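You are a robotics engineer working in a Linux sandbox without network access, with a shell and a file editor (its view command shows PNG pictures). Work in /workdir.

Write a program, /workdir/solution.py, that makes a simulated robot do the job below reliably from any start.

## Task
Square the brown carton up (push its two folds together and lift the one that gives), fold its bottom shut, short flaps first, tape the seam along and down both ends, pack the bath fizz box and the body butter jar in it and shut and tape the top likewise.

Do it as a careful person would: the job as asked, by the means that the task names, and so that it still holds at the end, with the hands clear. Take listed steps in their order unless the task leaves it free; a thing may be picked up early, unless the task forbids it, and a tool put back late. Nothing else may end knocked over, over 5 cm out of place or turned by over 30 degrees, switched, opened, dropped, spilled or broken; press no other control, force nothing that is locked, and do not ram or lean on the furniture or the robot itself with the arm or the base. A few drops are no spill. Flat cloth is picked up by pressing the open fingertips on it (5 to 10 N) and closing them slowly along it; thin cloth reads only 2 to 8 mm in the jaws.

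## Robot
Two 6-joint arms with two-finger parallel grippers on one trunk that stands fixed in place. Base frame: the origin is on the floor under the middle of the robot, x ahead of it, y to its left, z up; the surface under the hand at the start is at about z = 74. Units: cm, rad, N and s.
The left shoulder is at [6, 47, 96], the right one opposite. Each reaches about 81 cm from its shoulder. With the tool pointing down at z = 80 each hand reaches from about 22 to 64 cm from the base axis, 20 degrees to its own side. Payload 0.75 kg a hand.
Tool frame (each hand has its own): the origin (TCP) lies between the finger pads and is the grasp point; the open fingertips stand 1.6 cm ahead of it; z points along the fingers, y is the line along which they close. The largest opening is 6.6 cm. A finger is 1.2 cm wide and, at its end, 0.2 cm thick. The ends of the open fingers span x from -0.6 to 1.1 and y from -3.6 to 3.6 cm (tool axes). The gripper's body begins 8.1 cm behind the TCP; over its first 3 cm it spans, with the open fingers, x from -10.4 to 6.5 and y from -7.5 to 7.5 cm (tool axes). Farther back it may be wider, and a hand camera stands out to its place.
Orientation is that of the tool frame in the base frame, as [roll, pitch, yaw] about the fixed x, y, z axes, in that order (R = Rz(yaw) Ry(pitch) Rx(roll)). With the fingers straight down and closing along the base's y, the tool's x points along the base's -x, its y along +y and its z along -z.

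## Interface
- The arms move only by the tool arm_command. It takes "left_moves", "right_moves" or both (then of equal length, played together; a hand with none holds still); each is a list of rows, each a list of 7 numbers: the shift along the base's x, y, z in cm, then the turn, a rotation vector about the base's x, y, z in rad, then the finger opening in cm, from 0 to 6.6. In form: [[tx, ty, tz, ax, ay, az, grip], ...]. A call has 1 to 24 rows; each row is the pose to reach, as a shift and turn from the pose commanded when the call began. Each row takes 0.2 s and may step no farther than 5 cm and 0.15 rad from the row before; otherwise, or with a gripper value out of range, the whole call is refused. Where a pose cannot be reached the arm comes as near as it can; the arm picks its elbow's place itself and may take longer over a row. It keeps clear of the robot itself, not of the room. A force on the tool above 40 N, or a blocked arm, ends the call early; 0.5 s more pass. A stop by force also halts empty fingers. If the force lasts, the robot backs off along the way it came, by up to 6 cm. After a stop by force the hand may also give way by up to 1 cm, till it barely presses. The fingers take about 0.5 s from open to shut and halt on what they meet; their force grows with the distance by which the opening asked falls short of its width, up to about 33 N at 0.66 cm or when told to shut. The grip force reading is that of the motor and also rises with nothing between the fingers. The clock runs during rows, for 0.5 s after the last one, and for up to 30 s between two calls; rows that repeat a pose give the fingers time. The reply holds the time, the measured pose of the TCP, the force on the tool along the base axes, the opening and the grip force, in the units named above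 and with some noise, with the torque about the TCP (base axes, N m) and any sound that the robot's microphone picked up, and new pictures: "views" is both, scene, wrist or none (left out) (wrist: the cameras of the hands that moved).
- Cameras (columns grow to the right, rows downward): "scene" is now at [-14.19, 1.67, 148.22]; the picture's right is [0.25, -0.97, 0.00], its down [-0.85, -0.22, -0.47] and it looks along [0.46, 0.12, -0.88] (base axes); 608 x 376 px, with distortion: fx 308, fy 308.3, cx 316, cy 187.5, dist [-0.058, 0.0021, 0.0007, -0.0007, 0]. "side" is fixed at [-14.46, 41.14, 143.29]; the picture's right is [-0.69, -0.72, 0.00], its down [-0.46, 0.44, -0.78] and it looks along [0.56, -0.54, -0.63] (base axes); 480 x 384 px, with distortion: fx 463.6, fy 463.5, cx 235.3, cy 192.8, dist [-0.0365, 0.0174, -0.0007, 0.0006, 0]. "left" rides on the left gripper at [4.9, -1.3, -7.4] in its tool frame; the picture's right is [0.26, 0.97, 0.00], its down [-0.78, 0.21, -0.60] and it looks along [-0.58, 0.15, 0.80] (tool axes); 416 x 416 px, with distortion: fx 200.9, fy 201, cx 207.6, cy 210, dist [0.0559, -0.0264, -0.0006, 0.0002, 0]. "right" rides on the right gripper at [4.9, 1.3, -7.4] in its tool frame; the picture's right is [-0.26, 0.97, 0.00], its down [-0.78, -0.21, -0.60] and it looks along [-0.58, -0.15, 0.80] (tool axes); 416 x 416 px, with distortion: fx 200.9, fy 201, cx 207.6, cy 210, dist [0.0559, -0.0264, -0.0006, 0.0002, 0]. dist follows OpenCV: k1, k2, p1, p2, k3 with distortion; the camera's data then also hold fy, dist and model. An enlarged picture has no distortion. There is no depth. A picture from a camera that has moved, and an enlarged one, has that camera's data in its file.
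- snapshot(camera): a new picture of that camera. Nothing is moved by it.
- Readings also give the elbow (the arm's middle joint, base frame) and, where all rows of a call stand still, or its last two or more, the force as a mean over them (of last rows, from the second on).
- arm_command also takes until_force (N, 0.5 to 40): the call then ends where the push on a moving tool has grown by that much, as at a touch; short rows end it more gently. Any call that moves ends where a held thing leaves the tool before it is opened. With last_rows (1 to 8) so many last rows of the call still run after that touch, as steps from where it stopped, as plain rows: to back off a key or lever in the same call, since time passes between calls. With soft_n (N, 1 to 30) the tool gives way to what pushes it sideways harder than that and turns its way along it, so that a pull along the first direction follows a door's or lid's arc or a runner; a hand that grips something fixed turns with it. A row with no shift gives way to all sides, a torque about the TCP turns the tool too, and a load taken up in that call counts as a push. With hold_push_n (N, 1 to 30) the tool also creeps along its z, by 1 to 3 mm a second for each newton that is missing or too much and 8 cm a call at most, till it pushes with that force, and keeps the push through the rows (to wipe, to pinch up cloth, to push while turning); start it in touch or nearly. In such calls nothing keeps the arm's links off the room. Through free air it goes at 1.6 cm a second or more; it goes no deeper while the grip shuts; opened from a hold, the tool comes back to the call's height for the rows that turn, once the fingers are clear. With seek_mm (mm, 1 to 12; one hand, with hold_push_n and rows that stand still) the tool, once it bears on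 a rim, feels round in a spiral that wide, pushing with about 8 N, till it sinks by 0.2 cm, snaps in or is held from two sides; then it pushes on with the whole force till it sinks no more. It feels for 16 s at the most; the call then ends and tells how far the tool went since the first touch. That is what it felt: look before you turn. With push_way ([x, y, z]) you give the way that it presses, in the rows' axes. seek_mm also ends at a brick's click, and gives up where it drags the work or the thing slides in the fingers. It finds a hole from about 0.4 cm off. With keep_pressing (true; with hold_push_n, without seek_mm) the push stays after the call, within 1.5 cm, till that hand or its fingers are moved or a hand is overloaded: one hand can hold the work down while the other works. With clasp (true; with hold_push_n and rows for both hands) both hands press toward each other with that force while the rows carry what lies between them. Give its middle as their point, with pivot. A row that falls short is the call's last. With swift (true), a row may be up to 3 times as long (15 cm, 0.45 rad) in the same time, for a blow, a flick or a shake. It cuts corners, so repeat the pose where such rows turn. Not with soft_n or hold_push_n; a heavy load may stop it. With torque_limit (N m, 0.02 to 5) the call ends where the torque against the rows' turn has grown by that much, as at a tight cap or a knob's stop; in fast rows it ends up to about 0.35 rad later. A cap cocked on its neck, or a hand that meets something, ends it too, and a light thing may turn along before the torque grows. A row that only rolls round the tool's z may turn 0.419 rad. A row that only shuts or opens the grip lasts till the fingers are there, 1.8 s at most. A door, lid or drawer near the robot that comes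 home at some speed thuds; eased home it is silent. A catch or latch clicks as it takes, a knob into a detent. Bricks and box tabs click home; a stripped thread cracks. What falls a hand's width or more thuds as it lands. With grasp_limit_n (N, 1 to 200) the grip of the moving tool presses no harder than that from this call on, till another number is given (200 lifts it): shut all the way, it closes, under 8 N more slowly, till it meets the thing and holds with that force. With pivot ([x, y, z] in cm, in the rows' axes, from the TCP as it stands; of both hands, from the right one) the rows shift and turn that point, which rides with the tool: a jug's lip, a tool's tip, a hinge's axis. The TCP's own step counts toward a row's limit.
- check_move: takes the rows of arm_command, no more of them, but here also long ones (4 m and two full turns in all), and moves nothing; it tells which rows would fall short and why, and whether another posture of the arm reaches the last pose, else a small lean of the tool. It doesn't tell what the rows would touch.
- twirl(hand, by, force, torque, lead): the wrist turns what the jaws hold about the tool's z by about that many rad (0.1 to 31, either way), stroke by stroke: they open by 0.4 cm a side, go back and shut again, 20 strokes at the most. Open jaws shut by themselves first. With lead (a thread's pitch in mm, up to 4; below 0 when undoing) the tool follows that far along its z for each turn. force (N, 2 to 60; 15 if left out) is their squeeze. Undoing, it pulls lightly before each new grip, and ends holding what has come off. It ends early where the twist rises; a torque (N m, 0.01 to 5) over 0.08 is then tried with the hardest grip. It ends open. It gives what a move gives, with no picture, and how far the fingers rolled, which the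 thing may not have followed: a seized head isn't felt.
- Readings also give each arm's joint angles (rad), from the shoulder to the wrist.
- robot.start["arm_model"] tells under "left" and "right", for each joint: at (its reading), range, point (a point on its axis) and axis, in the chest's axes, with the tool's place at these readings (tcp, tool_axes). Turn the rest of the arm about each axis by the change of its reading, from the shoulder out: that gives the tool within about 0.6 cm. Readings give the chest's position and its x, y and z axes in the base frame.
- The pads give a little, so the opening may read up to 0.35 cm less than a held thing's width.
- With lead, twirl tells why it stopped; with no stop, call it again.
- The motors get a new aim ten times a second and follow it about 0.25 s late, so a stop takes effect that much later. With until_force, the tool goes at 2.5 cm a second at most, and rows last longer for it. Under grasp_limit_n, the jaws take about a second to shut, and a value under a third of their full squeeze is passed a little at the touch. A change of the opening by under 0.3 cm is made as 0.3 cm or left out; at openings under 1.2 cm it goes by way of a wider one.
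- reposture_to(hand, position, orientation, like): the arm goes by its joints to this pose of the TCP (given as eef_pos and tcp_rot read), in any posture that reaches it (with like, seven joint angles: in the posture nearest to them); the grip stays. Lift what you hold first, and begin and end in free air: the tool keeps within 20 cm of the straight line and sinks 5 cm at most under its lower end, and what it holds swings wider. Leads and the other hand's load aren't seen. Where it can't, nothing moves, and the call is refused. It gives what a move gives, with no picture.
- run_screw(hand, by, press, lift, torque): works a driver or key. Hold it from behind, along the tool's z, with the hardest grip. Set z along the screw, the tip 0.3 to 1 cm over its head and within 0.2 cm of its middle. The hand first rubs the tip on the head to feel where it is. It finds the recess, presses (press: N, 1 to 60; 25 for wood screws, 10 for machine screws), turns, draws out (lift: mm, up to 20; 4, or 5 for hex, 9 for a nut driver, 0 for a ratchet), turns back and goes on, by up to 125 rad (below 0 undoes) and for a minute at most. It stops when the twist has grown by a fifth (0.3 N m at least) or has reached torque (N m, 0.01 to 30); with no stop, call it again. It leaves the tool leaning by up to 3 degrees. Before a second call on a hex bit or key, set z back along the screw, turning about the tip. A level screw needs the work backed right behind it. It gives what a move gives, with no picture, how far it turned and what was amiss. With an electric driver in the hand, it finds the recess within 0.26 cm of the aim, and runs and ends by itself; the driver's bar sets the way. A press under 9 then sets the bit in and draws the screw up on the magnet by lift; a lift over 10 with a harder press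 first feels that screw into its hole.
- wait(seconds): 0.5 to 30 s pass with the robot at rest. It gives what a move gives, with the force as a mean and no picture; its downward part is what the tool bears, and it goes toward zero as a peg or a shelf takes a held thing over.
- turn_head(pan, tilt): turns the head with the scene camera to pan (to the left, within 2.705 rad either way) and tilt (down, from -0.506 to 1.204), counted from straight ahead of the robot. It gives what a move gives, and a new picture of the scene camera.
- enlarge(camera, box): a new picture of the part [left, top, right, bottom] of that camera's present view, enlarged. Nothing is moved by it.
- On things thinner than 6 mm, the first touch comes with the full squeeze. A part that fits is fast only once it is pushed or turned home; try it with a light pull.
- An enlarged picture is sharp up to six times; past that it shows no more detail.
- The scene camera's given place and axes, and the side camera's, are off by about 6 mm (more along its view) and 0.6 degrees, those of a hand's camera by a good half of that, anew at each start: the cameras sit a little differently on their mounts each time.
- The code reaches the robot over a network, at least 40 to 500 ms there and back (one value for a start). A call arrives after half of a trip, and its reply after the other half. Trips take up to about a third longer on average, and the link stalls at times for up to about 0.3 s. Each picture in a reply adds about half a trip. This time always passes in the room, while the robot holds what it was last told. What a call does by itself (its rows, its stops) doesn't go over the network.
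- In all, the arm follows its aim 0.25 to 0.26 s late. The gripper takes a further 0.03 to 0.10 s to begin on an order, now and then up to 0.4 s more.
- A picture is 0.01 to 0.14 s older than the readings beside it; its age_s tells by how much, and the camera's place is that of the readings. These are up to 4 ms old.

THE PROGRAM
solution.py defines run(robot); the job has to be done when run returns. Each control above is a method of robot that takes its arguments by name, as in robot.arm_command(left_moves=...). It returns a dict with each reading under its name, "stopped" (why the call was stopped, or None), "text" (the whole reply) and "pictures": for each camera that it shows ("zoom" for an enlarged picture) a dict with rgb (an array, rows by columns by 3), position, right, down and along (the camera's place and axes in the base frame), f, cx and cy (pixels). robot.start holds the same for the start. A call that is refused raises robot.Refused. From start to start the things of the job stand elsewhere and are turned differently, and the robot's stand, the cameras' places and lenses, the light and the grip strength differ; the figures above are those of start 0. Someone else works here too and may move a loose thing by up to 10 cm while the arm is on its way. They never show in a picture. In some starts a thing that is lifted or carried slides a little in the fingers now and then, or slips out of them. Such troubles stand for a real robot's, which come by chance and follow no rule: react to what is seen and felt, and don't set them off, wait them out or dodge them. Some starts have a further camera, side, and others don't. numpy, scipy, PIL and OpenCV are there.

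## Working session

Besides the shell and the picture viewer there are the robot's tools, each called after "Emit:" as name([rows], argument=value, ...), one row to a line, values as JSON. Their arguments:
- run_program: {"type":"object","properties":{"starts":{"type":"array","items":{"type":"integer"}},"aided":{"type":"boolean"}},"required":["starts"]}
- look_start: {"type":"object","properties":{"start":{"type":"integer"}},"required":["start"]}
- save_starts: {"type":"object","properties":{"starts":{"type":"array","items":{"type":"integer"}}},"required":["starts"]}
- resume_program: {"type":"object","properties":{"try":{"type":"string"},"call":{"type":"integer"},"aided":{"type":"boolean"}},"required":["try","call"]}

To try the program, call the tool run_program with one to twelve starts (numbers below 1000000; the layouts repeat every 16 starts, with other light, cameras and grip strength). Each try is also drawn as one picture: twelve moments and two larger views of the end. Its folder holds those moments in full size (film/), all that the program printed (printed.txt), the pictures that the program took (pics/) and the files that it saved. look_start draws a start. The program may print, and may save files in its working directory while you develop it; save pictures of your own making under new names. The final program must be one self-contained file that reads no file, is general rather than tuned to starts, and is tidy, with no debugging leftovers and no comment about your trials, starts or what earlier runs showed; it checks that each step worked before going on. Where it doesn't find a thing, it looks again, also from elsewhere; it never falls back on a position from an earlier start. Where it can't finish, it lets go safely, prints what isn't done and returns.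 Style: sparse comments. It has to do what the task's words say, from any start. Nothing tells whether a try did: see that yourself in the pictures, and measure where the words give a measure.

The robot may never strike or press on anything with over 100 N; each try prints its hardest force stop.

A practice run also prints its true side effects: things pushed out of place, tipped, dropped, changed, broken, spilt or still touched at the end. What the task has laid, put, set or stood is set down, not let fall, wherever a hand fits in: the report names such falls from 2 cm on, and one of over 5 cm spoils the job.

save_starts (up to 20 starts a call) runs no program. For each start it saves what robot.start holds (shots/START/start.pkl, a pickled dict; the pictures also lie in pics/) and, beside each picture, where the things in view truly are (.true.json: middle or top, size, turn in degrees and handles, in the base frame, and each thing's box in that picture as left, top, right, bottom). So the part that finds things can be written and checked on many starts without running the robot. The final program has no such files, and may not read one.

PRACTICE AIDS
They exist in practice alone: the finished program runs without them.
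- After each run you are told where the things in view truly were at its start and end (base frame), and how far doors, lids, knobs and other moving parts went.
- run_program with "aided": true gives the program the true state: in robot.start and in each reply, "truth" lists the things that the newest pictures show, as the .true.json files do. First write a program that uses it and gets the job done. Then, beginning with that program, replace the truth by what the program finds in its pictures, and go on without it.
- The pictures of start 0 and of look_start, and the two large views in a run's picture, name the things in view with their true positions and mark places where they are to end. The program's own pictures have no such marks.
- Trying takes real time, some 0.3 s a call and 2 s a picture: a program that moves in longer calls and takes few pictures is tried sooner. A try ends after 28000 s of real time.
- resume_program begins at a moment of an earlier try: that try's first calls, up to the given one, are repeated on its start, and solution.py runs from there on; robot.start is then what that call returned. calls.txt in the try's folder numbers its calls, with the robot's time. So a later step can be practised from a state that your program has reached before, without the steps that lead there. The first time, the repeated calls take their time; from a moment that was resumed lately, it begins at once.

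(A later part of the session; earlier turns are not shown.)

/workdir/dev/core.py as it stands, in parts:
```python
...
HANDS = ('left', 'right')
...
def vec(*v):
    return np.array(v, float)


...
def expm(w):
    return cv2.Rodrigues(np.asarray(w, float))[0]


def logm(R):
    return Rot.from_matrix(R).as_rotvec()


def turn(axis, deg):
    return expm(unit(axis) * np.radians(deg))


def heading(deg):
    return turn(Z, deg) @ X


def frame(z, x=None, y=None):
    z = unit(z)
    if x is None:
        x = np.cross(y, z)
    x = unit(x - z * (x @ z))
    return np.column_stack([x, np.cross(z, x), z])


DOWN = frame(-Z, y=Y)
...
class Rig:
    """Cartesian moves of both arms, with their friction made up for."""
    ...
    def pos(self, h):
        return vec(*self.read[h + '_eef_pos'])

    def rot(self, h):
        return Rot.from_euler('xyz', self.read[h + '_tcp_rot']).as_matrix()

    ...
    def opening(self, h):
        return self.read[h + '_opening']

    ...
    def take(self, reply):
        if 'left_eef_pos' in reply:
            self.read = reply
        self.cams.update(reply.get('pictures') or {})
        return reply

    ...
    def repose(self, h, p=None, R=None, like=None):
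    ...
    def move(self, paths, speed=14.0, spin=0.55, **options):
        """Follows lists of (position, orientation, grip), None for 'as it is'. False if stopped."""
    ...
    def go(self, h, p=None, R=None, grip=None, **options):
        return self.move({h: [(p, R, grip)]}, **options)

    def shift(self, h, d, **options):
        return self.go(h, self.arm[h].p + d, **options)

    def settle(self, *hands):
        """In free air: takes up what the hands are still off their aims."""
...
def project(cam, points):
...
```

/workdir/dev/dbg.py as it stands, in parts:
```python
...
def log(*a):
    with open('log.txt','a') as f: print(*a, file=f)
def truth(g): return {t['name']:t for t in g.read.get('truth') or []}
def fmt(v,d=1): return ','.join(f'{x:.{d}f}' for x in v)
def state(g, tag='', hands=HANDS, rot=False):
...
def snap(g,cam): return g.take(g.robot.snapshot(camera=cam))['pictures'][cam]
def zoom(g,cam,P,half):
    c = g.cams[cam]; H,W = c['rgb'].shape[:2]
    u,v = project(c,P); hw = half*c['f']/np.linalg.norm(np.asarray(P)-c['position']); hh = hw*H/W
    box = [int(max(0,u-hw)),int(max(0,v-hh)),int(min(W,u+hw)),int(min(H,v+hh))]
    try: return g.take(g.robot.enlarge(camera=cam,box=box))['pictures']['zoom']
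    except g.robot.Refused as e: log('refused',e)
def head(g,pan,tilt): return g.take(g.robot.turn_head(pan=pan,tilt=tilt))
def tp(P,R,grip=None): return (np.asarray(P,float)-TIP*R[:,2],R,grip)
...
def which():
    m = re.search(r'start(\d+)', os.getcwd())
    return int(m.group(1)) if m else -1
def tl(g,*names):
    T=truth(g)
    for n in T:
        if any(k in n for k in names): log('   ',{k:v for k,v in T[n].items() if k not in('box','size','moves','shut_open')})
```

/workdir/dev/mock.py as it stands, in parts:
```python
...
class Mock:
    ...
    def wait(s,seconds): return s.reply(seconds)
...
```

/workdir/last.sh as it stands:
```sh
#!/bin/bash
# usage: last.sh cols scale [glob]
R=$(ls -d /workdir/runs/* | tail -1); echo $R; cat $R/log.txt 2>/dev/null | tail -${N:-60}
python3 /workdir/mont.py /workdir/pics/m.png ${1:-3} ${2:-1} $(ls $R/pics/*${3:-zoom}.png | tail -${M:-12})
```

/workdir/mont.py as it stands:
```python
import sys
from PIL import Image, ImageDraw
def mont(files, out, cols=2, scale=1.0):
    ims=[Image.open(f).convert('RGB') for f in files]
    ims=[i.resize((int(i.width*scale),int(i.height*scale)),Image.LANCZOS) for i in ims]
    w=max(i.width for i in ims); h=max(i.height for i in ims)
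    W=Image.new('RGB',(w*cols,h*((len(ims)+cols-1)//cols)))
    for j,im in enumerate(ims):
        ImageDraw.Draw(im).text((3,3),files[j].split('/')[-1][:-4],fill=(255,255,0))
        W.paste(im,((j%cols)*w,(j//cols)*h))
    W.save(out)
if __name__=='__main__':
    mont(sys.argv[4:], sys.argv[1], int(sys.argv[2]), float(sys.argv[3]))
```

Emit:
run_program(starts=[12], aided=true)

```text
start 12: the program ran to its end; ended at 63 s after 47 calls; force stops 0; side effects: order carton left is still touched; order gun is still touched; picture: runs/012_start12/film.png
truly, at the start (base frame, cm): brown carton middle [34.7, -2.0, 74.2], turned -87.0 degrees; bath fizz box middle [46.5, 24.6, 77.4], turned -86.0 degrees; brown carton inside top [31.0, -2.2, 81.8], turned -87.0 degrees; body butter jar middle [37.4, 24.4, 77.6], turned -89.0 degrees; order board middle [41.7, 24.5, 74.4], turned -89.0 degrees; brown carton left bottom flap middle [26.9, 0.6, 74.8], turned to 0.0 degrees (shut 90.0, open 0.0); brown carton front bottom flap middle [26.6, -2.4, 74.2], turned to 0.0 degrees (shut 90.0, open 0.0); brown carton left wall middle [34.6, 1.0, 74.8], turned to 2.0 degrees (shut 90.0, open 0.0); brown carton back bottom flap middle [27.4, -17.4, 75.1], turned to 0.0 degrees (shut 90.0, open 0.0); brown carton back wall middle [35.6, -16.9, 75.1], turned to 178.0 degrees (shut 90.0, open 0.0); brown carton left top flap middle [42.3, 1.5, 74.8], turned to 0.0 degrees (shut 90.0, open 0.0); brown carton front top flap middle [42.9, -1.5, 74.2], turned to 0.0 degrees (shut 90.0, open 0.0); brown carton back top flap middle [43.7, -16.5, 75.1], turned to 0.0 degrees (shut 90.0, open 0.0)
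truly, at the end (base frame, cm): brown carton middle [35.1, -2.5, 74.2], turned -87.0 degrees; bath fizz box middle [46.5, 24.6, 77.4], turned -86.0 degrees; brown carton inside top [31.4, -2.6, 81.8], turned -87.0 degrees; body butter jar middle [37.4, 24.4, 77.6], turned -89.0 degrees; brown carton left wall middle [34.9, 0.5, 74.8], turned to 2.0 degrees (shut 90.0, open 0.0); brown carton left top flap middle [42.7, 0.9, 74.8], turned to 0.2 degrees (shut 90.0, open 0.0); red tape gun middle [46.6, -13.6, 83.8], turned 133.0 degrees; brown carton left bottom flap middle [27.2, 0.2, 74.8], turned to 0.0 degrees (shut 90.0, open 0.0); brown carton front top flap middle [43.2, -2.1, 74.2], turned to 0.0 degrees (shut 90.0, open 0.0); brown carton front bottom flap middle [26.9, -2.9, 74.2], turned to 0.0 degrees (shut 90.0, open 0.0); brown carton back top flap middle [43.9, -17.0, 75.1], turned to 0.5 degrees (shut 90.0, open 0.0); brown carton back wall middle [35.8, -17.4, 75.1], turned to 178.0 degrees (shut 90.0, open 0.0); brown carton back bottom flap middle [27.7, -17.8, 75.1], turned to 0.0 degrees (shut 90.0, open 0.0); order board middle [41.7, 24.5, 74.4], turned -89.0 degrees; carton leaflet middle [73.2, -5.2, 87.3], turned -96.0 degrees
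truly, parts that move: brown carton left bottom flap turns from 90 (shut) to 0 (open) degrees: 0 at the start, 0 to 0 on the way, 0 at the end; brown carton front bottom flap turns from 90 (shut) to 0 (open) degrees: 0 at the start, 0 to 0 on the way, 0 at the end; brown carton left wall turns from 90 (shut) to 0 (open) degrees: 2 at the start, 2 to 2 on the way, 2 at the end; brown carton back bottom flap turns from 90 (shut) to 0 (open) degrees: 0 at the start, 0 to 0 on the way, 0 at the end; brown carton back wall turns from 90 (shut) to 0 (open) degrees: 178 at the start, 178 to 178 on the way, 178 at the end; brown carton left top flap turns from 90 (shut) to 0 (open) degrees: 0 at the start, 0 to 0.3 on the way, 0.2 at the end; brown carton front top flap turns from 90 (shut) to 0 (open) degrees: 0 at the start, 0 to 0 on the way, 0 at the end; brown carton back top flap turns from 90 (shut) to 0 (open) degrees: 0 at the start, 0 to 0.7 on the way, 0.5 at the end
```

```bash
cd /workdir && M=16 N=90 ./last.sh 4 0.9 | cut -c1-220
```

```text
/workdir/runs/012_start12
at t=13 C=34.7,-2.0,74.2 y-87 t0 lw=2 | r 36.2,-45.6,75.0 e=-0.1,-0.1,-0.1 F=4,2,5 re=-0.0,-0.0,-0.1 o=5.0 
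shut t=16 C=34.7,-2.0,74.2 y-87 t0 lw=2 | r 36.2,-45.6,75.0 e=-0.1,-0.1,-0.1 F=1,1,6 re=0.0,0.0,0.2 o=2.23 
26.7
    {'name': 'red tape gun', 'centre': [41.0, -43.1, 76.9], 'yaw': 10.0, 'tilt': 0, 'foot_top_z': [74.0, 79.8], 'handles': [[32.1, -46.4, 76.9]]}
up t=19 C=34.7,-2.0,74.2 y-87 t0 lw=2 | r 36.1,-45.5,92.7 e=-0.2,0.1,-0.4 F=0,-0,-12 re=-0.0,0.6,0.0 o=2.16 
    {'name': 'red tape gun', 'centre': [40.7, -42.9, 90.9], 'yaw': 8.0, 'tilt': 38, 'foot_top_z': [78.9, 102.9], 'handles': [[33.7, -45.7, 96.7]]}
upright t=27 C=34.7,-2.0,74.2 y-87 t0 lw=2 | r 34.9,-15.1,100.1 e=0.1,0.1,0.1 F=-9,-2,-2 re=0.4,0.1,0.3 o=2.16 
    {'name': 'red tape gun', 'centre': [40.1, -13.8, 97.8], 'yaw': 48.0, 'tilt': 118, 'foot_top_z': [83.5, 112.2], 'handles': [[33.7, -19.5, 102.0]]}
hold t=34 C=35.0,-2.3,74.2 y-87 t0 lw=2 | l 35.2,1.5,75.4 e=0.2,-0.5,1.1 F=-10,12,17 
down 78 t=36 C=35.0,-2.4,74.2 y-87 t0 lw=2 | r 34.8,-15.0,93.9 e=0.0,0.2,-0.1 F=-8,-2,2 re=0.2,0.5,0.2 o=2.16 
    [-0.62, 0.29, -0.11] None
down 77 t=38 C=35.0,-2.4,74.2 y-87 t0 lw=2 | r 35.0,-15.0,93.1 e=0.2,0.2,0.1 F=-9,-4,3 re=0.2,0.4,0.1 o=2.16 
    [-0.69, 0.24, -0.06] None
down 76.5 t=38 C=35.0,-2.4,74.2 y-87 t0 lw=2 | r 35.0,-15.0,92.6 e=0.1,0.2,0.1 F=-9,-3,3 re=0.3,0.5,0.2 o=2.16 
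    [-0.62, 0.26, -0.1] None
down 76 t=39 C=35.0,-2.4,74.2 y-87 t0 lw=2 | r 35.0,-15.0,92.1 e=0.1,0.2,0.1 F=-6,-3,2 re=0.3,0.3,0.0 o=2.16 
    [-0.65, 0.26, -0.06] None
down 75.5 t=40 C=35.0,-2.4,74.2 y-87 t0 lw=2 | r 34.9,-15.0,91.5 e=0.1,0.2,0.0 F=-8,-4,3 re=0.2,0.5,0.1 o=2.16 
    [-0.63, 0.31, -0.04] None
down 75 t=41 C=35.0,-2.4,74.2 y-87 t0 lw=2 | r 35.0,-15.0,91.1 e=0.2,0.2,0.1 F=-7,-2,3 re=0.3,-0.3,-0.4 o=2.16 
    [-0.51, 0.25, -0.04] None
    {'name': 'red tape gun', 'centre': [40.2, -13.7, 88.7], 'yaw': 47.0, 'tilt': 117, 'foot_top_z': [74.2, 103.1], 'handles': [[33.8, -19.3, 92.9]]}
pull 43 t=44 C=35.0,-2.4,74.2 y-87 t0 lw=2 | r 32.2,-15.1,91.0 e=0.3,0.1,0.0 F=9,2,-12 re=0.6,-0.9,-0.6 o=2.16 
    [-0.47, 0.03, -0.1] None
pull 38 t=46 C=35.0,-2.4,74.2 y-87 t0 lw=2 | r 27.2,-15.2,91.1 e=0.3,0.0,0.1 F=8,2,-12 re=0.6,-1.2,-0.6 o=2.16 
    [-0.36, 0.03, -0.01] None
pull 33 t=49 C=35.0,-2.4,74.2 y-87 t0 lw=2 | r 22.3,-15.0,91.2 e=0.5,0.2,0.2 F=7,3,-14 re=0.5,-1.3,-0.6 o=2.16 
    [-0.37, 0.04, 0.03] None
    {'name': 'red tape gun', 'centre': [27.5, -13.7, 88.6], 'yaw': 46.0, 'tilt': 116, 'foot_top_z': [74.3, 103.0], 'handles': [[21.0, -19.2, 92.8]]}
clock: 48.6
left_eef_pos: [35.26, 2.1, 76.84]
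left_tcp_rot: [3.13, 0.456, 1.566]
left_force: [-8.1, 10.7, 15.7]
left_ft_torque: [0.24, 0.02, -0.08]
left_opening: 3.95
left_gripper_force: 0.0
left_joint angles: [0.894, 0.71, 0.0, 1.593, 0.552, 0.534, -1.115]
left_elbow: [21.11, 28.22, 114.91]
right_eef_pos: [22.31, -16.64, 91.2]
right_tcp_rot: [1.559, -0.763, 3.14]
right_force: [6.9, 3.2, -14.4]
right_ft_torque: [-0.37, 0.04, 0.03]
right_opening: 2.16
right_gripper_force: 25.6
right_joint angles: [0.572, 0.419, 0.0, 2.672, 2.155, 1.553, -0.768]
right_elbow: [20.8, -37.38, 120.99]
right joints allow a turn about the tool's z of: [0.873, -2.269]
chest position: [-0.02, -0.01, 96.01]
chest axes: [[1.0, 0.0, 0.0002], [0.0, 1.0, 0.0], [-0.0002, 0.0, 1.0]]
head pan, tilt: [-0.098, 0.752]
lean 10 t=52 C=35.1,-2.4,74.2 y-87 t0 lw=2 | r 33.3,-15.1,94.5 e=0.3,0.1,-0.0 F=-9,-3,1 re=-0.2,-0.5,-0.1 o=2.16 
    [0.13, 0.12, 0.05] None
lean -20 t=54 C=35.1,-2.4,74.2 y-87 t0 lw=2 | r 42.9,-15.2,91.8 e=0.2,0.0,-0.1 F=-10,-3,1 re=0.1,-1.1,0.2 o=2.16 
    [-0.39, -0.02, -0.21] None
lean -35 t=56 C=35.1,-2.4,74.2 y-87 t0 lw=2 | r 46.8,-15.1,88.7 e=0.0,0.1,-0.0 F=-11,-3,3 re=-0.0,-1.2,0.2 o=2.16 
    [-0.33, -0.06, -0.17] None
lean -45 t=57 C=35.1,-2.4,74.2 y-87 t0 btf=1 lw=2 | r 49.6,-15.3,88.0 e=0.6,-0.1,1.8 F=-10,-4,15 re=2.1,-0.9,-0.6 o=2.21 
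    [-0.03, 0.47, -0.08] None
lean -55 t=59 C=35.1,-2.4,74.2 y-87 t0 btf=1 lw=2 | r 52.4,-15.8,86.5 e=1.7,-0.6,3.2 F=-6,-6,21 re=3.3,-1.9,-2.1 o=2.31 
    [0.13, 0.49, -0.01] None
lift t=62 C=35.1,-2.5,74.2 y-87 t0 lw=2 | r 48.7,-15.0,87.6 e=0.0,0.2,-0.6 F=12,3,-15 re=-0.0,-0.7,-0.3 o=2.16 
    {'name': 'red tape gun', 'centre': [46.6, -13.6, 83.8], 'yaw': 133.0, 'tilt': 111, 'foot_top_z': [71.0, 96.5], 'handles': [[51.5, -19.7, 89.2]]}
```

View /workdir/pics/m.png

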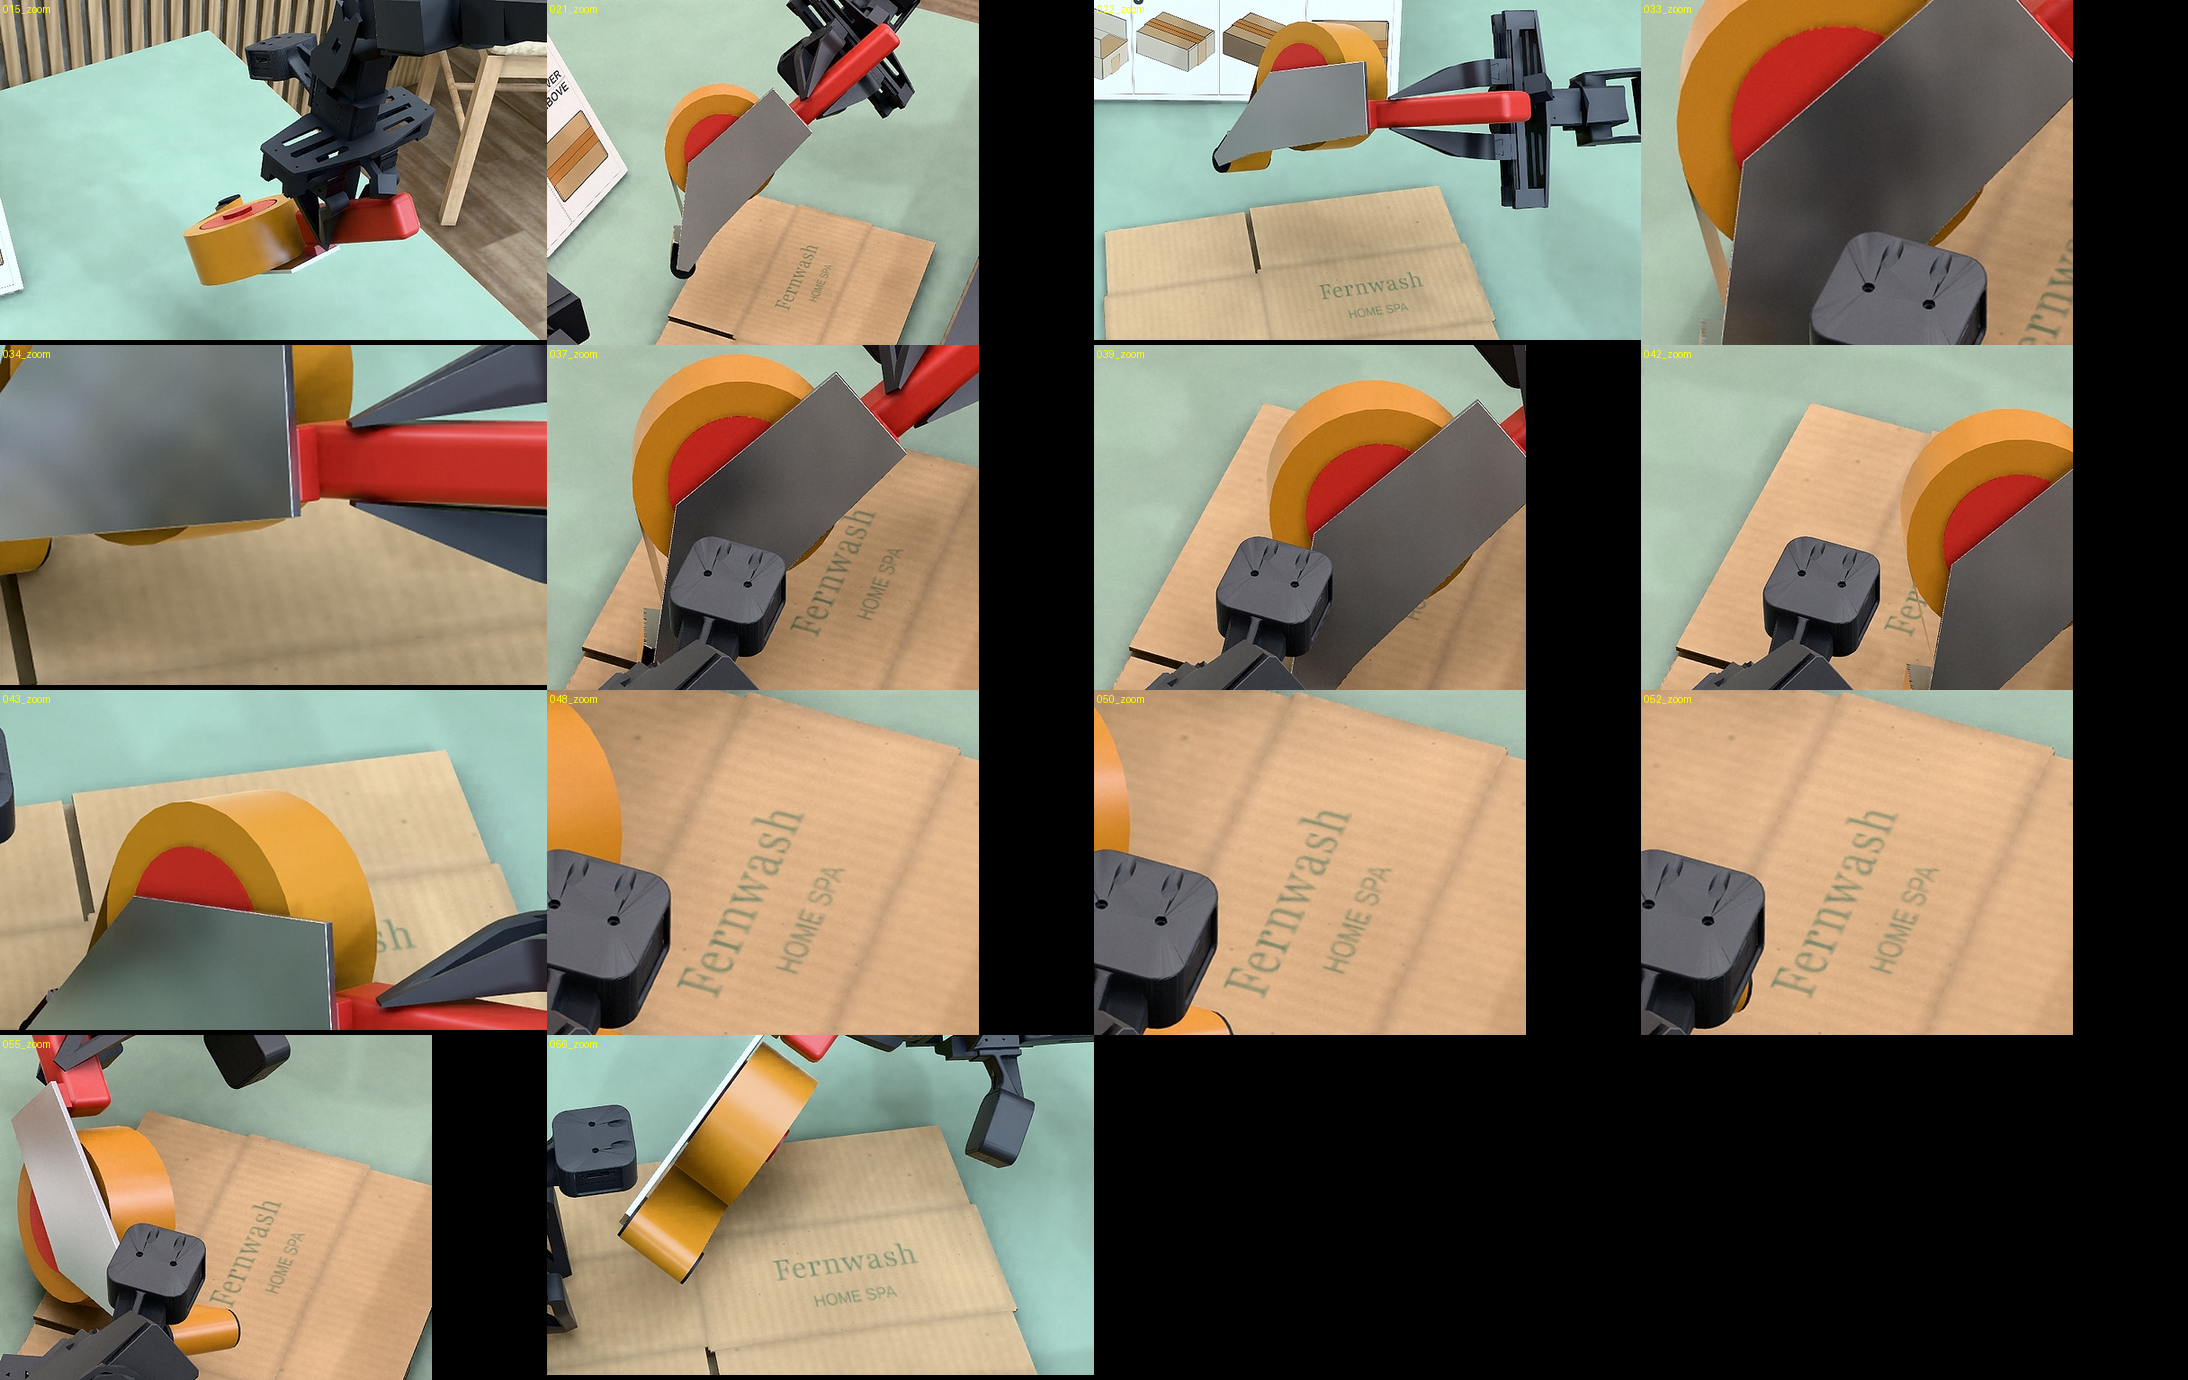

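```bash
cd /workdir && cat dev/an.py; ls runs/012_start12/pics | grep right.png; python3 - <<'EOF'
import sys; sys.path.insert(0,'dev')
import json,numpy as np,cv2
from core import *
def load(p):
    c=json.load(open(p+'.json')); c={k:(np.array(v) if isinstance(v,list) else v) for k,v in c.items()}; c['bgr']=cv2.imread(p+'.png'); return c
def rect(c,o,u,v,x0,x1,y0,y1,s=40):
    xs=np.arange(x0,x1,1/s); ys=np.arange(y1,y0,-1/s); P=o+xs[None,:,None]*u+ys[:,None,None]*v
    m=project(c,P).astype(np.float32); im=cv2.remap(c['bgr'],m[...,0],m[...,1],cv2.INTER_CUBIC)
    for x in range(int(x0),int(x1)+1):
        for y in range(int(y0),int(y1)+1):
            cv2.circle(im,(int((x-x0)*s),int((y1-y)*s)),2 if (x%5 or y%5) else 4,(255,255,255) if x and y else (255,0,0),-1)
    return im
import glob
f=sorted(glob.glob('runs/012_start12/pics/*right.png'))
G=turn(Z,10); o=vec(32.1,-46.3,0)
c=load(f[1][:-4]); a=rect(c,o+74.35*Z,G@X,G@Y,-2,26,-7,9,30)
ims=[cv2.resize(cv2.imread(x),(480,480)) for x in f[1:4]]
cv2.imwrite('pics/m.png',np.hstack([a]+ims))
EOF
```

```text
import sys; sys.path.insert(0,'/workdir/dev')
from lib0 import *
def load(f):
    c = json.load(open(f+'.json'))
    for k in ('position','right','down','along','dist'):
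        if k in c: c[k]=np.array(c[k],float)
    c['rgb']=np.array(Image.open(f+'.png').convert('RGB')); return c
def ray(c,uv):
    uv=np.asarray(uv,float).reshape(-1,1,2)
    K=np.array([[c['f'],0,c['cx']],[0,c.get('fy',c['f']),c['cy']],[0,0,1]])
    n=cv2.undistortPoints(uv,K,c.get('dist',np.zeros(5))).reshape(-1,2)
    return n[:,:1]*c['right']+n[:,1:]*c['down']+c['along']
def onz(c,uv,z):
    d=ray(c,uv); return c['position']+d*((z-c['position'][2])/d[:,2:])
def rect(c,x0,x1,y0,y1,z,res=20,grid=2):
    xs=np.arange(x1,x0,-1/res); ys=np.arange(y1,y0,-1/res)
    X,Y=np.meshgrid(xs,ys,indexing='ij'); P=np.stack([X,Y,np.full_like(X,z)],-1)
    uv=project(c,P).astype(np.float32)
    im=cv2.remap(c['rgb'],uv[...,0],uv[...,1],cv2.INTER_LINEAR)
    if grid:
        for x in range(int(np.ceil(x0/grid))*grid,int(x1)+1,grid):
            r=int((x1-x)*res); cv2.line(im,(0,r),(im.shape[1],r),(255,255,255),1); cv2.putText(im,str(x),(0,r),0,.4,(255,255,0))
        for y in range(int(np.ceil(y0/grid))*grid,int(y1)+1,grid):
            r=int((y1-y)*res); cv2.line(im,(r,0),(r,im.shape[0]),(255,255,255),1); cv2.putText(im,str(y),(r,10),0,.4,(255,255,0))
    return im
000_right.png
007_right.png
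014_right.png
020_right.png
```

View /workdir/pics/m.png

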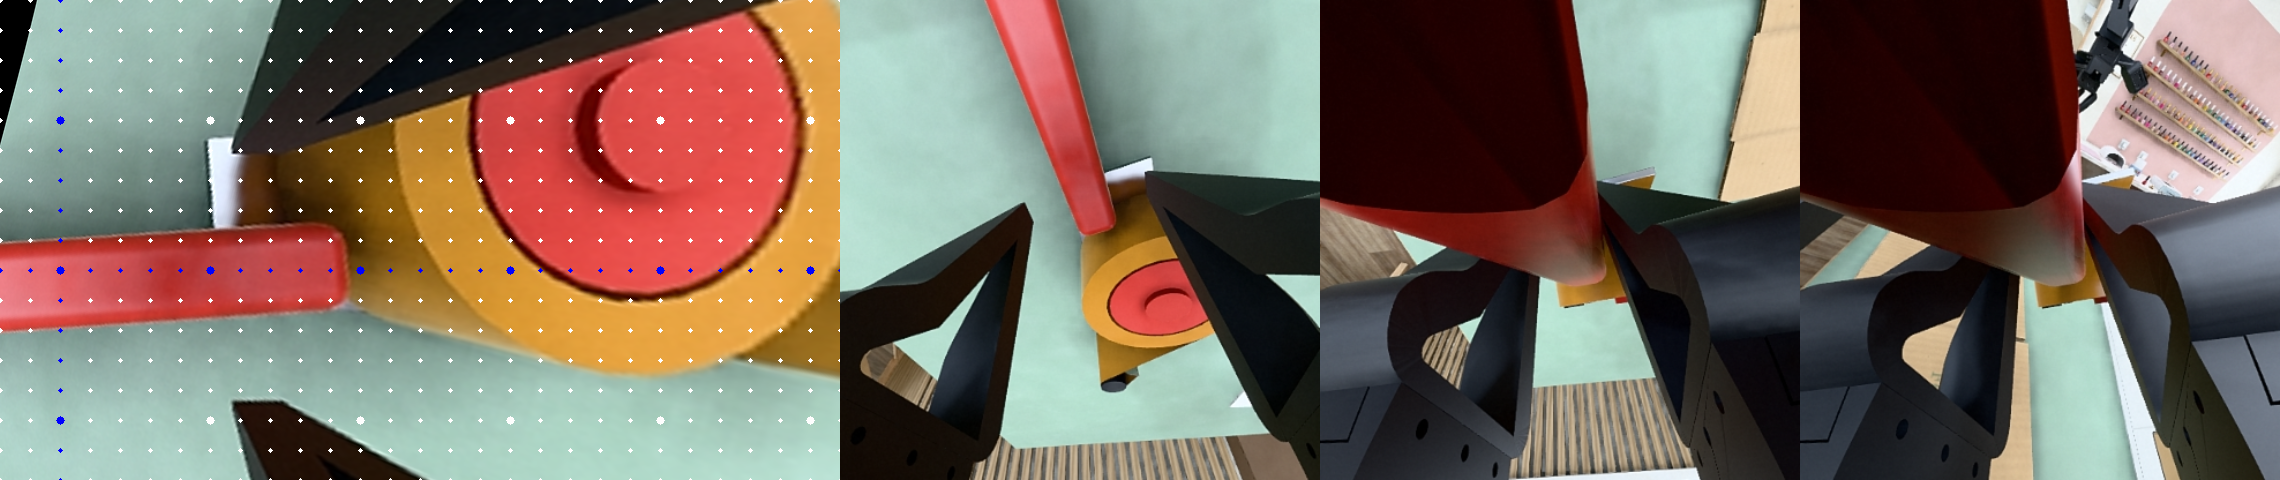

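```bash
cd /workdir && cat > dev/e7.py <<'EOF'
def run(robot):
    g = Rig(robot); s = which()
    for h in HANDS: g.repose(h)
    g.go('right',vec(30,-28,106)); head(g,-0.55,0.85)
    def gun():
        t = truth(g).get('red tape gun') 
        if not t: snap(g,'right'); t=truth(g)['red tape gun']
        return t
    for gx,gy,z,tilt,slide,op in ((5.8,0,76.6,0,0,4),(5.8,0,74.8,0,0,3.6),(2.8,0,74.0,0,2.0,3.6),(6.3,0,74.9,30,0,3.6),(12.9,2.6,79.3,0,0,6),(5.0,0,74.8,-25,0,3.6)):
        t = gun(); G = turn(Z,t['yaw']); o = vec(*t['handles'][0][:2],0)
        R = G@turn(Y,-tilt)@DOWN; p = o+G@vec(gx,gy,z)
        g.move({'right':[tp(p+9*Z,R,op),tp(p+5.5*Z,R,op)]}); g.settle('right')
        g.move({'right':[tp(p,R,op)]},speed=6)
        if slide: g.go('right',grip=2.8); g.shift('right',G@X*slide,speed=2)
        g.go('right',grip=0); g.take(robot.wait(seconds=0.5)); state(g,f'shut {gx} {z} {tilt}',['right'],True); t=gun(); log('  ',t['handles'],t['yaw'],t['tilt'])
        g.shift('right',3*Z,speed=4); t=gun(); log('   3cm',t['tilt'])
        g.shift('right',6*Z,speed=8); t=gun(); log('   9cm',t['tilt'],g.opening('right'),g.read['right_gripper_force'])
        g.take(robot.wait(seconds=3)); zoom(g,'scene',p+9*Z,12); t=gun(); log('   wait',t['tilt'],t['yaw'])
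        g.shift('right',-9*Z,speed=5); g.go('right',grip=op); g.shift('right',9*Z); snap(g,'right')
EOF
cat dev/core.py dev/dbg.py dev/e7.py > solution.py; python3 dev/mock.py 12
```

```text
MOCK jump right [ 38. -45.  84.] [-0.   -0.01  2.59  1.03  0.1  -1.18] [-0.   -0.12  2.57  0.57  0.16 -0.72]
MOCK jump right [ 38. -45.  82.] [-0.    0.06  2.6   1.9   0.09 -2.06] [-0.   -0.01  2.59  1.03  0.1  -1.18]
MOCK jump right [ 39. -45.  84.] [-0.    0.01  2.57  1.63  0.09 -1.79] [-0.    0.08  2.58  2.28  0.12 -2.44]
MOCK jump right [ 39. -45.  85.] [-0.   -0.05  2.56  0.92  0.12 -1.08] [-0.    0.01  2.57  1.63  0.09 -1.79]
MOCK jump right [ 38. -45.  82.] [-0.    0.04  2.6   1.64  0.09 -1.8 ] [-0.   -0.    2.59  1.13  0.1  -1.28]
MOCK jump right [ 38. -45.  81.] [-0.    0.08  2.6   2.12  0.12 -2.28] [-0.    0.04  2.6   1.64  0.09 -1.8 ]
MOCK jump right [ 39. -45.  84.] [-0.   -0.02  2.57  1.23  0.09 -1.39] [-0.    0.08  2.58  2.28  0.12 -2.44]
MOCK jump right [ 38. -45.  87.] [-0.   -0.11  2.55  0.56  0.18 -0.72] [-0.   -0.02  2.57  1.23  0.09 -1.39]
calls 84 clock 114
left qmin [0.43 0.16 1.56 0.   1.43 0.43] qmax [0.43 0.16 1.56 0.   1.43 0.43]
right qmin [-0.   -0.23  1.2  -0.05  0.09 -3.  ] qmax [1.03 0.58 2.61 2.84 1.67 1.03]
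```

Emit:
run_program(starts=[12], aided=true)

```text
start 12: the program crashed; ended at 73 s after 47 calls; force stops 0; side effects: none; picture: runs/013_start12/film.png
truly, at the start (base frame, cm): brown carton middle [34.7, -2.0, 74.2], turned -87.0 degrees; bath fizz box middle [46.5, 24.6, 77.4], turned -86.0 degrees; brown carton inside top [31.0, -2.2, 81.8], turned -87.0 degrees; body butter jar middle [37.4, 24.4, 77.6], turned -89.0 degrees; order board middle [41.7, 24.5, 74.4], turned -89.0 degrees; brown carton left bottom flap middle [26.9, 0.6, 74.8], turned to 0.0 degrees (shut 90.0, open 0.0); brown carton front bottom flap middle [26.6, -2.4, 74.2], turned to 0.0 degrees (shut 90.0, open 0.0); brown carton left wall middle [34.6, 1.0, 74.8], turned to 2.0 degrees (shut 90.0, open 0.0); brown carton back bottom flap middle [27.4, -17.4, 75.1], turned to 0.0 degrees (shut 90.0, open 0.0); brown carton back wall middle [35.6, -16.9, 75.1], turned to 178.0 degrees (shut 90.0, open 0.0); brown carton left top flap middle [42.3, 1.5, 74.8], turned to 0.0 degrees (shut 90.0, open 0.0); brown carton front top flap middle [42.9, -1.5, 74.2], turned to 0.0 degrees (shut 90.0, open 0.0); brown carton back top flap middle [43.7, -16.5, 75.1], turned to 0.0 degrees (shut 90.0, open 0.0)
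truly, at the end (base frame, cm): brown carton middle [34.7, -2.0, 74.2], turned -87.0 degrees; bath fizz box middle [46.5, 24.6, 77.4], turned -86.0 degrees; brown carton inside top [31.0, -2.2, 81.8], turned -87.0 degrees; body butter jar middle [37.4, 24.4, 77.6], turned -89.0 degrees; red tape gun middle [41.5, -43.6, 76.9], turned 0.0 degrees; order board middle [41.7, 24.5, 74.4], turned -89.0 degrees; brown carton back wall middle [35.6, -16.9, 75.1], turned to 178.0 degrees (shut 90.0, open 0.0); brown carton back top flap middle [43.7, -16.5, 75.1], turned to 0.0 degrees (shut 90.0, open 0.0); brown carton back bottom flap middle [27.4, -17.4, 75.1], turned to 0.0 degrees (shut 90.0, open 0.0); brown carton left top flap middle [42.3, 1.5, 74.8], turned to 0.0 degrees (shut 90.0, open 0.0); brown carton left wall middle [34.6, 1.0, 74.8], turned to 2.0 degrees (shut 90.0, open 0.0); brown carton front top flap middle [42.9, -1.5, 74.2], turned to 0.0 degrees (shut 90.0, open 0.0); brown carton left bottom flap middle [26.9, 0.6, 74.8], turned to 0.0 degrees (shut 90.0, open 0.0); brown carton front bottom flap middle [26.6, -2.4, 74.2], turned to 0.0 degrees (shut 90.0, open 0.0)
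truly, parts that move: brown carton left bottom flap turns from 90 (shut) to 0 (open) degrees: 0 at the start, 0 to 0 on the way, 0 at the end; brown carton front bottom flap turns from 90 (shut) to 0 (open) degrees: 0 at the start, 0 to 0 on the way, 0 at the end; brown carton left wall turns from 90 (shut) to 0 (open) degrees: 2 at the start, 2 to 2 on the way, 2 at the end; brown carton back bottom flap turns from 90 (shut) to 0 (open) degrees: 0 at the start, 0 to 0 on the way, 0 at the end; brown carton back wall turns from 90 (shut) to 0 (open) degrees: 178 at the start, 178 to 178 on the way, 178 at the end; brown carton left top flap turns from 90 (shut) to 0 (open) degrees: 0 at the start, 0 to 0 on the way, 0 at the end; brown carton front top flap turns from 90 (shut) to 0 (open) degrees: 0 at the start, 0 to 0 on the way, 0 at the end; brown carton back top flap turns from 90 (shut) to 0 (open) degrees: 0 at the start, 0 to 0 on the way, 0 at the end
Traceback (most recent call last):
  File "solution.py", line 286, in run
    g.move({'right':[tp(p,R,op)]},speed=6)
    ~~~~~~^^^^^^^^^^^^^^^^^^^^^^^^^^^^^^^^
  File "solution.py", line 178, in move
    rows = self.plan(paths, min(speed, 20), min(spin, 0.65))
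  File "solution.py", line 167, in plan
    raise Trouble(f'the {h} hand cannot reach {np.round(p)}')
<run_path>.Trouble: the right hand cannot reach [ 38. -45.  78.]
```

```bash
cd /workdir && M=16 N=90 ./last.sh 3 0.8 | cut -c1-220
```

```text
/workdir/runs/013_start12
shut 5.8 76.6 0 t=14 C=34.7,-2.0,74.2 y-87 t0 lw=2 | r 37.6,-45.3,76.5 e=-0.2,0.0,-0.1 F=1,1,7 re=-0.5,0.2,0.5 o=2.18 
   [[32.0, -46.1, 76.9]] 9.0 0
   3cm 8
   9cm 29 2.18 27.3
   wait 29 7.0
shut 5.8 74.8 0 t=34 C=34.7,-2.0,74.2 y-87 t0 lw=2 | r 37.8,-45.2,74.5 e=0.0,0.2,-0.3 F=-3,-1,5 re=-0.1,-0.0,0.5 o=2.21 
   [[32.2, -45.8, 76.9]] 6.0 0
   3cm 9
   9cm 29 2.18 26.9
   wait 29 5.0
shut 2.8 74.0 0 t=56 C=34.7,-2.0,74.2 y-87 t0 lw=2 | r 37.0,-45.5,74.0 e=-0.1,-0.2,-0.0 F=-12,-2,8 re=-0.4,0.5,0.9 o=1.95 
   [[32.3, -45.6, 76.9]] 1.0 0
   3cm 9
   9cm 29 1.95 26.8
   wait 29 1.0
```

View /workdir/pics/m.png

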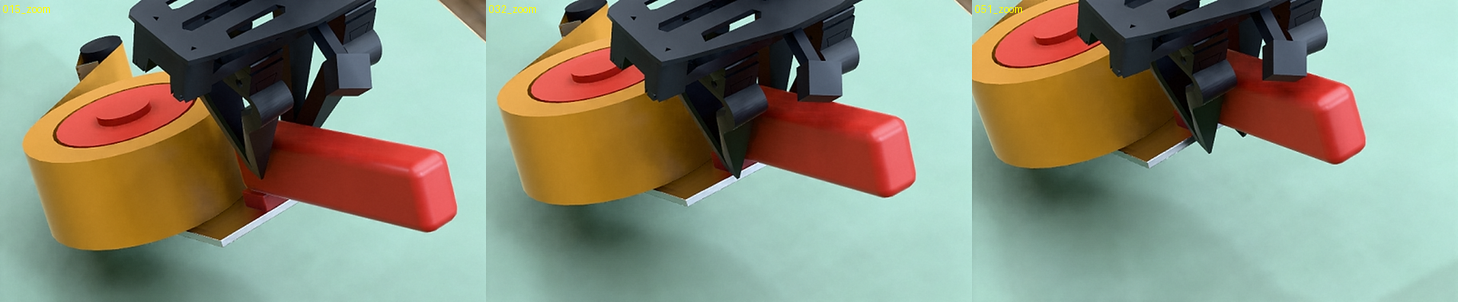

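```bash
cd /workdir && cat >> dev/dbg.py <<'EOF'
ROLLER = vec(23.5,-3.4,0)
def gun_truth(g, R0):
    from scipy.optimize import least_squares
    t = truth(g).get('red tape gun')
    if not t: return None
    c,o = vec(*t['centre']),vec(*t['handles'][0])
    def res(w):
        R=expm(w)@R0; dy=(np.arctan2(R[1,0],R[0,0])-np.radians(t['yaw'])+np.pi)%(2*np.pi)-np.pi
        return np.r_[(R@vec(9.34,1.70,0)-(c-o))/0.05, dy*np.hypot(*R[:2,0])/0.006, (np.arccos(R[2,2])-np.radians(t['tilt']))/0.006, w/0.2]
    R=expm(least_squares(res,np.zeros(3)).x)@R0
    return (o+c-R@vec(9.34,1.70,0))/2, R
class Held:
    def __init__(s,g,phi=38,gx=4.3):
        s.g=g; s.R=(turn(Y,-phi)@DOWN).T; s.p=vec(0,0,1.4)-s.R@vec(gx,0,-1.7)
    def measure(s,tag=''):
        g=s.g; m=gun_truth(g,g.rot('right')@s.R)
        if m is None or np.linalg.norm(m[0]-g.pos('right'))>9: log('   no gun'); return
        R=g.rot('right').T@m[1]; p=g.rot('right').T@(m[0]-g.pos('right'))
        log(f'   gun {tag} roller={fmt(m[0]+m[1]@ROLLER)} axis={fmt(m[1][:,2],2)} dR={fmt(np.degrees(logm(s.R.T@R)))} droller={fmt(p+R@ROLLER-s.p-s.R@ROLLER)}')
        return p,R
    def update(s,tag=''):
        m=s.measure(tag)
        if m: s.p,s.R=m
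    def pose(s,P,lean,az=0):
        Rg=turn(Z,az)@turn(Y,90-lean)@turn(X,90); R=Rg@s.R.T
        return (vec(*P)-R@(s.p+s.R@ROLLER),R,0)
def pick_gun(g,gx=4.3):
    g.go('right',vec(30,-28,106)); head(g,-0.5,0.85)
    t = truth(g).get('red tape gun',{'yaw':10,'handles':[[32.1,-46.3,76.9]]}); G = turn(Z,t['yaw']); o = vec(*t['handles'][0])
    R = G@DOWN; p = o+G@vec(gx,0,-0.2)
    g.move({'right':[(p+12*Z,R,5),(p+5*Z,R,5)]}); g.settle('right')
    g.go('right',p,speed=6); g.go('right',grip=0); g.take(g.robot.wait(seconds=0.5))
    g.shift('right',G@vec(3,0,20),speed=8)
    return Held(g),p,R
EOF
cat > dev/e6.py <<'EOF'
def run(robot):
    g = Rig(robot); s = which()
    for h in HANDS: g.repose(h)
    H,p0,R0 = pick_gun(g)
    head(g,-0.2,0.75)
    y0=-19; az=25; d=heading(az); P=lambda s,z: vec(38,y0,z)+s*d
    g.move({'right':[H.pose((50,-28,92),55,az),H.pose(P(7,81),45,az)]}); g.settle('right')
    snap(g,'scene'); H.update('up'); g.move({'right':[H.pose(P(7,81),45,az)]}); zoom(g,'scene',P(0,88),25); H.update('up2'); state(g,'upright',['right'],True)
    L = turn(X,-25)@frame(-Z,y=-X)
    g.move({'left':[tp((29,4,84),L,4),tp((29,4,76),L,4)]}); g.move({'left':[tp((29,4,74.3),L,4)]},speed=3); state(g,'hold',['left'])
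    def st(tag): state(g,tag,['right'],True); log('   ',g.read['right_ft_torque'],[v for k,v in g.read.items() if 'sound' in k or 'hear' in k]); H.measure()
    for z in (77,76.3,75.7,75.0):
        g.move({'right':[H.pose(P(7,z),45,az)]},speed=4); st(f'down {z}')
    zoom(g,'side',P(6,77),6)
    for x in (4,-1,-5):
        g.move({'right':[H.pose(P(x,75),45,az)]},speed=4); zoom(g,'side',P(1,77),10); st(f'pull {x}')
    zoom(g,'scene',P(0,77),14)
    g.move({'right':[H.pose(P(-7,79),45,az)]},speed=4); zoom(g,'side',P(-2,77),10); st('raise')
    g.move({'right':[H.pose(P(-7.5,75.5),45,az)]},speed=4); zoom(g,'side',P(-2,77),10); st('lower')
    for lean in (10,-15,-30,-40):
        g.move({'right':[H.pose(P(-7.5,75.5),lean,az)]},speed=8); zoom(g,'scene',P(-4,77),8); st(f'lean {lean}')
    g.move({'right':[H.pose(P(-11,77),-40,az)]},speed=4); zoom(g,'scene',P(-4,77),10); st('pull')
    g.move({'right':[H.pose(P(-11,86),0,az)]},speed=6); zoom(g,'side',P(-2,79),14); zoom(g,'scene',P(-2,77),20); st('lift'); tl(g,'tape')
EOF
cat dev/core.py dev/dbg.py dev/e6.py > solution.py; python3 dev/mock.py 12
```

```text
calls 47 clock 60
left qmin [0.43 0.16 1.56 0.   0.38 0.43] qmax [0.98 0.61 1.86 0.68 1.43 2.23]
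right qmin [-0.18 -0.46  0.88 -0.01  0.53 -0.34] qmax [1.03 0.99 2.87 1.62 1.86 1.85]
```

Emit:
run_program(starts=[12], aided=true)

```text
start 12: the program ran to its end; ended at 65 s after 47 calls; force stops 0; side effects: order carton left is still touched; order carton left bottom is still touched; order gun is still touched; picture: runs/014_start12/film.png
truly, at the start (base frame, cm): brown carton middle [34.7, -2.0, 74.2], turned -87.0 degrees; bath fizz box middle [46.5, 24.6, 77.4], turned -86.0 degrees; brown carton inside top [31.0, -2.2, 81.8], turned -87.0 degrees; body butter jar middle [37.4, 24.4, 77.6], turned -89.0 degrees; order board middle [41.7, 24.5, 74.4], turned -89.0 degrees; brown carton left bottom flap middle [26.9, 0.6, 74.8], turned to 0.0 degrees (shut 90.0, open 0.0); brown carton front bottom flap middle [26.6, -2.4, 74.2], turned to 0.0 degrees (shut 90.0, open 0.0); brown carton left wall middle [34.6, 1.0, 74.8], turned to 2.0 degrees (shut 90.0, open 0.0); brown carton back bottom flap middle [27.4, -17.4, 75.1], turned to 0.0 degrees (shut 90.0, open 0.0); brown carton back wall middle [35.6, -16.9, 75.1], turned to 178.0 degrees (shut 90.0, open 0.0); brown carton left top flap middle [42.3, 1.5, 74.8], turned to 0.0 degrees (shut 90.0, open 0.0); brown carton front top flap middle [42.9, -1.5, 74.2], turned to 0.0 degrees (shut 90.0, open 0.0); brown carton back top flap middle [43.7, -16.5, 75.1], turned to 0.0 degrees (shut 90.0, open 0.0)
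truly, at the end (base frame, cm): brown carton middle [35.0, -2.4, 74.2], turned -87.0 degrees; bath fizz box middle [46.5, 24.6, 77.4], turned -86.0 degrees; brown carton inside top [31.3, -2.6, 81.8], turned -87.0 degrees; body butter jar middle [37.4, 24.4, 77.6], turned -89.0 degrees; brown carton left bottom flap middle [27.1, 0.2, 74.8], turned to 0.3 degrees (shut 90.0, open 0.0); brown carton left wall middle [34.8, 0.6, 74.8], turned to 2.0 degrees (shut 90.0, open 0.0); brown carton front bottom flap middle [26.9, -2.8, 74.2], turned to 0.0 degrees (shut 90.0, open 0.0); red tape gun middle [32.7, -21.1, 101.4], turned -20.0 degrees; brown carton left top flap middle [42.6, 1.0, 74.8], turned to 0.0 degrees (shut 90.0, open 0.0); brown carton front top flap middle [43.1, -2.0, 74.2], turned to 0.0 degrees (shut 90.0, open 0.0); brown carton back bottom flap middle [27.6, -17.8, 75.1], turned to 0.4 degrees (shut 90.0, open 0.0); brown carton back wall middle [35.8, -17.4, 75.1], turned to 178.0 degrees (shut 90.0, open 0.0); order board middle [41.7, 24.5, 74.4], turned -89.0 degrees; brown carton back top flap middle [43.9, -17.0, 75.1], turned to 0.5 degrees (shut 90.0, open 0.0); carton leaflet middle [73.2, -5.2, 87.3], turned -96.0 degrees
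truly, parts that move: brown carton left bottom flap turns from 90 (shut) to 0 (open) degrees: 0 at the start, 0 to 0.3 on the way, 0.3 at the end; brown carton front bottom flap turns from 90 (shut) to 0 (open) degrees: 0 at the start, 0 to 0 on the way, 0 at the end; brown carton left wall turns from 90 (shut) to 0 (open) degrees: 2 at the start, 2 to 2 on the way, 2 at the end; brown carton back bottom flap turns from 90 (shut) to 0 (open) degrees: 0 at the start, 0 to 0.4 on the way, 0.4 at the end; brown carton back wall turns from 90 (shut) to 0 (open) degrees: 178 at the start, 178 to 178 on the way, 178 at the end; brown carton left top flap turns from 90 (shut) to 0 (open) degrees: 0 at the start, 0 to 0 on the way, 0 at the end; brown carton front top flap turns from 90 (shut) to 0 (open) degrees: 0 at the start, 0 to 0 on the way, 0 at the end; brown carton back top flap turns from 90 (shut) to 0 (open) degrees: 0 at the start, 0 to 0.6 on the way, 0.5 at the end
```

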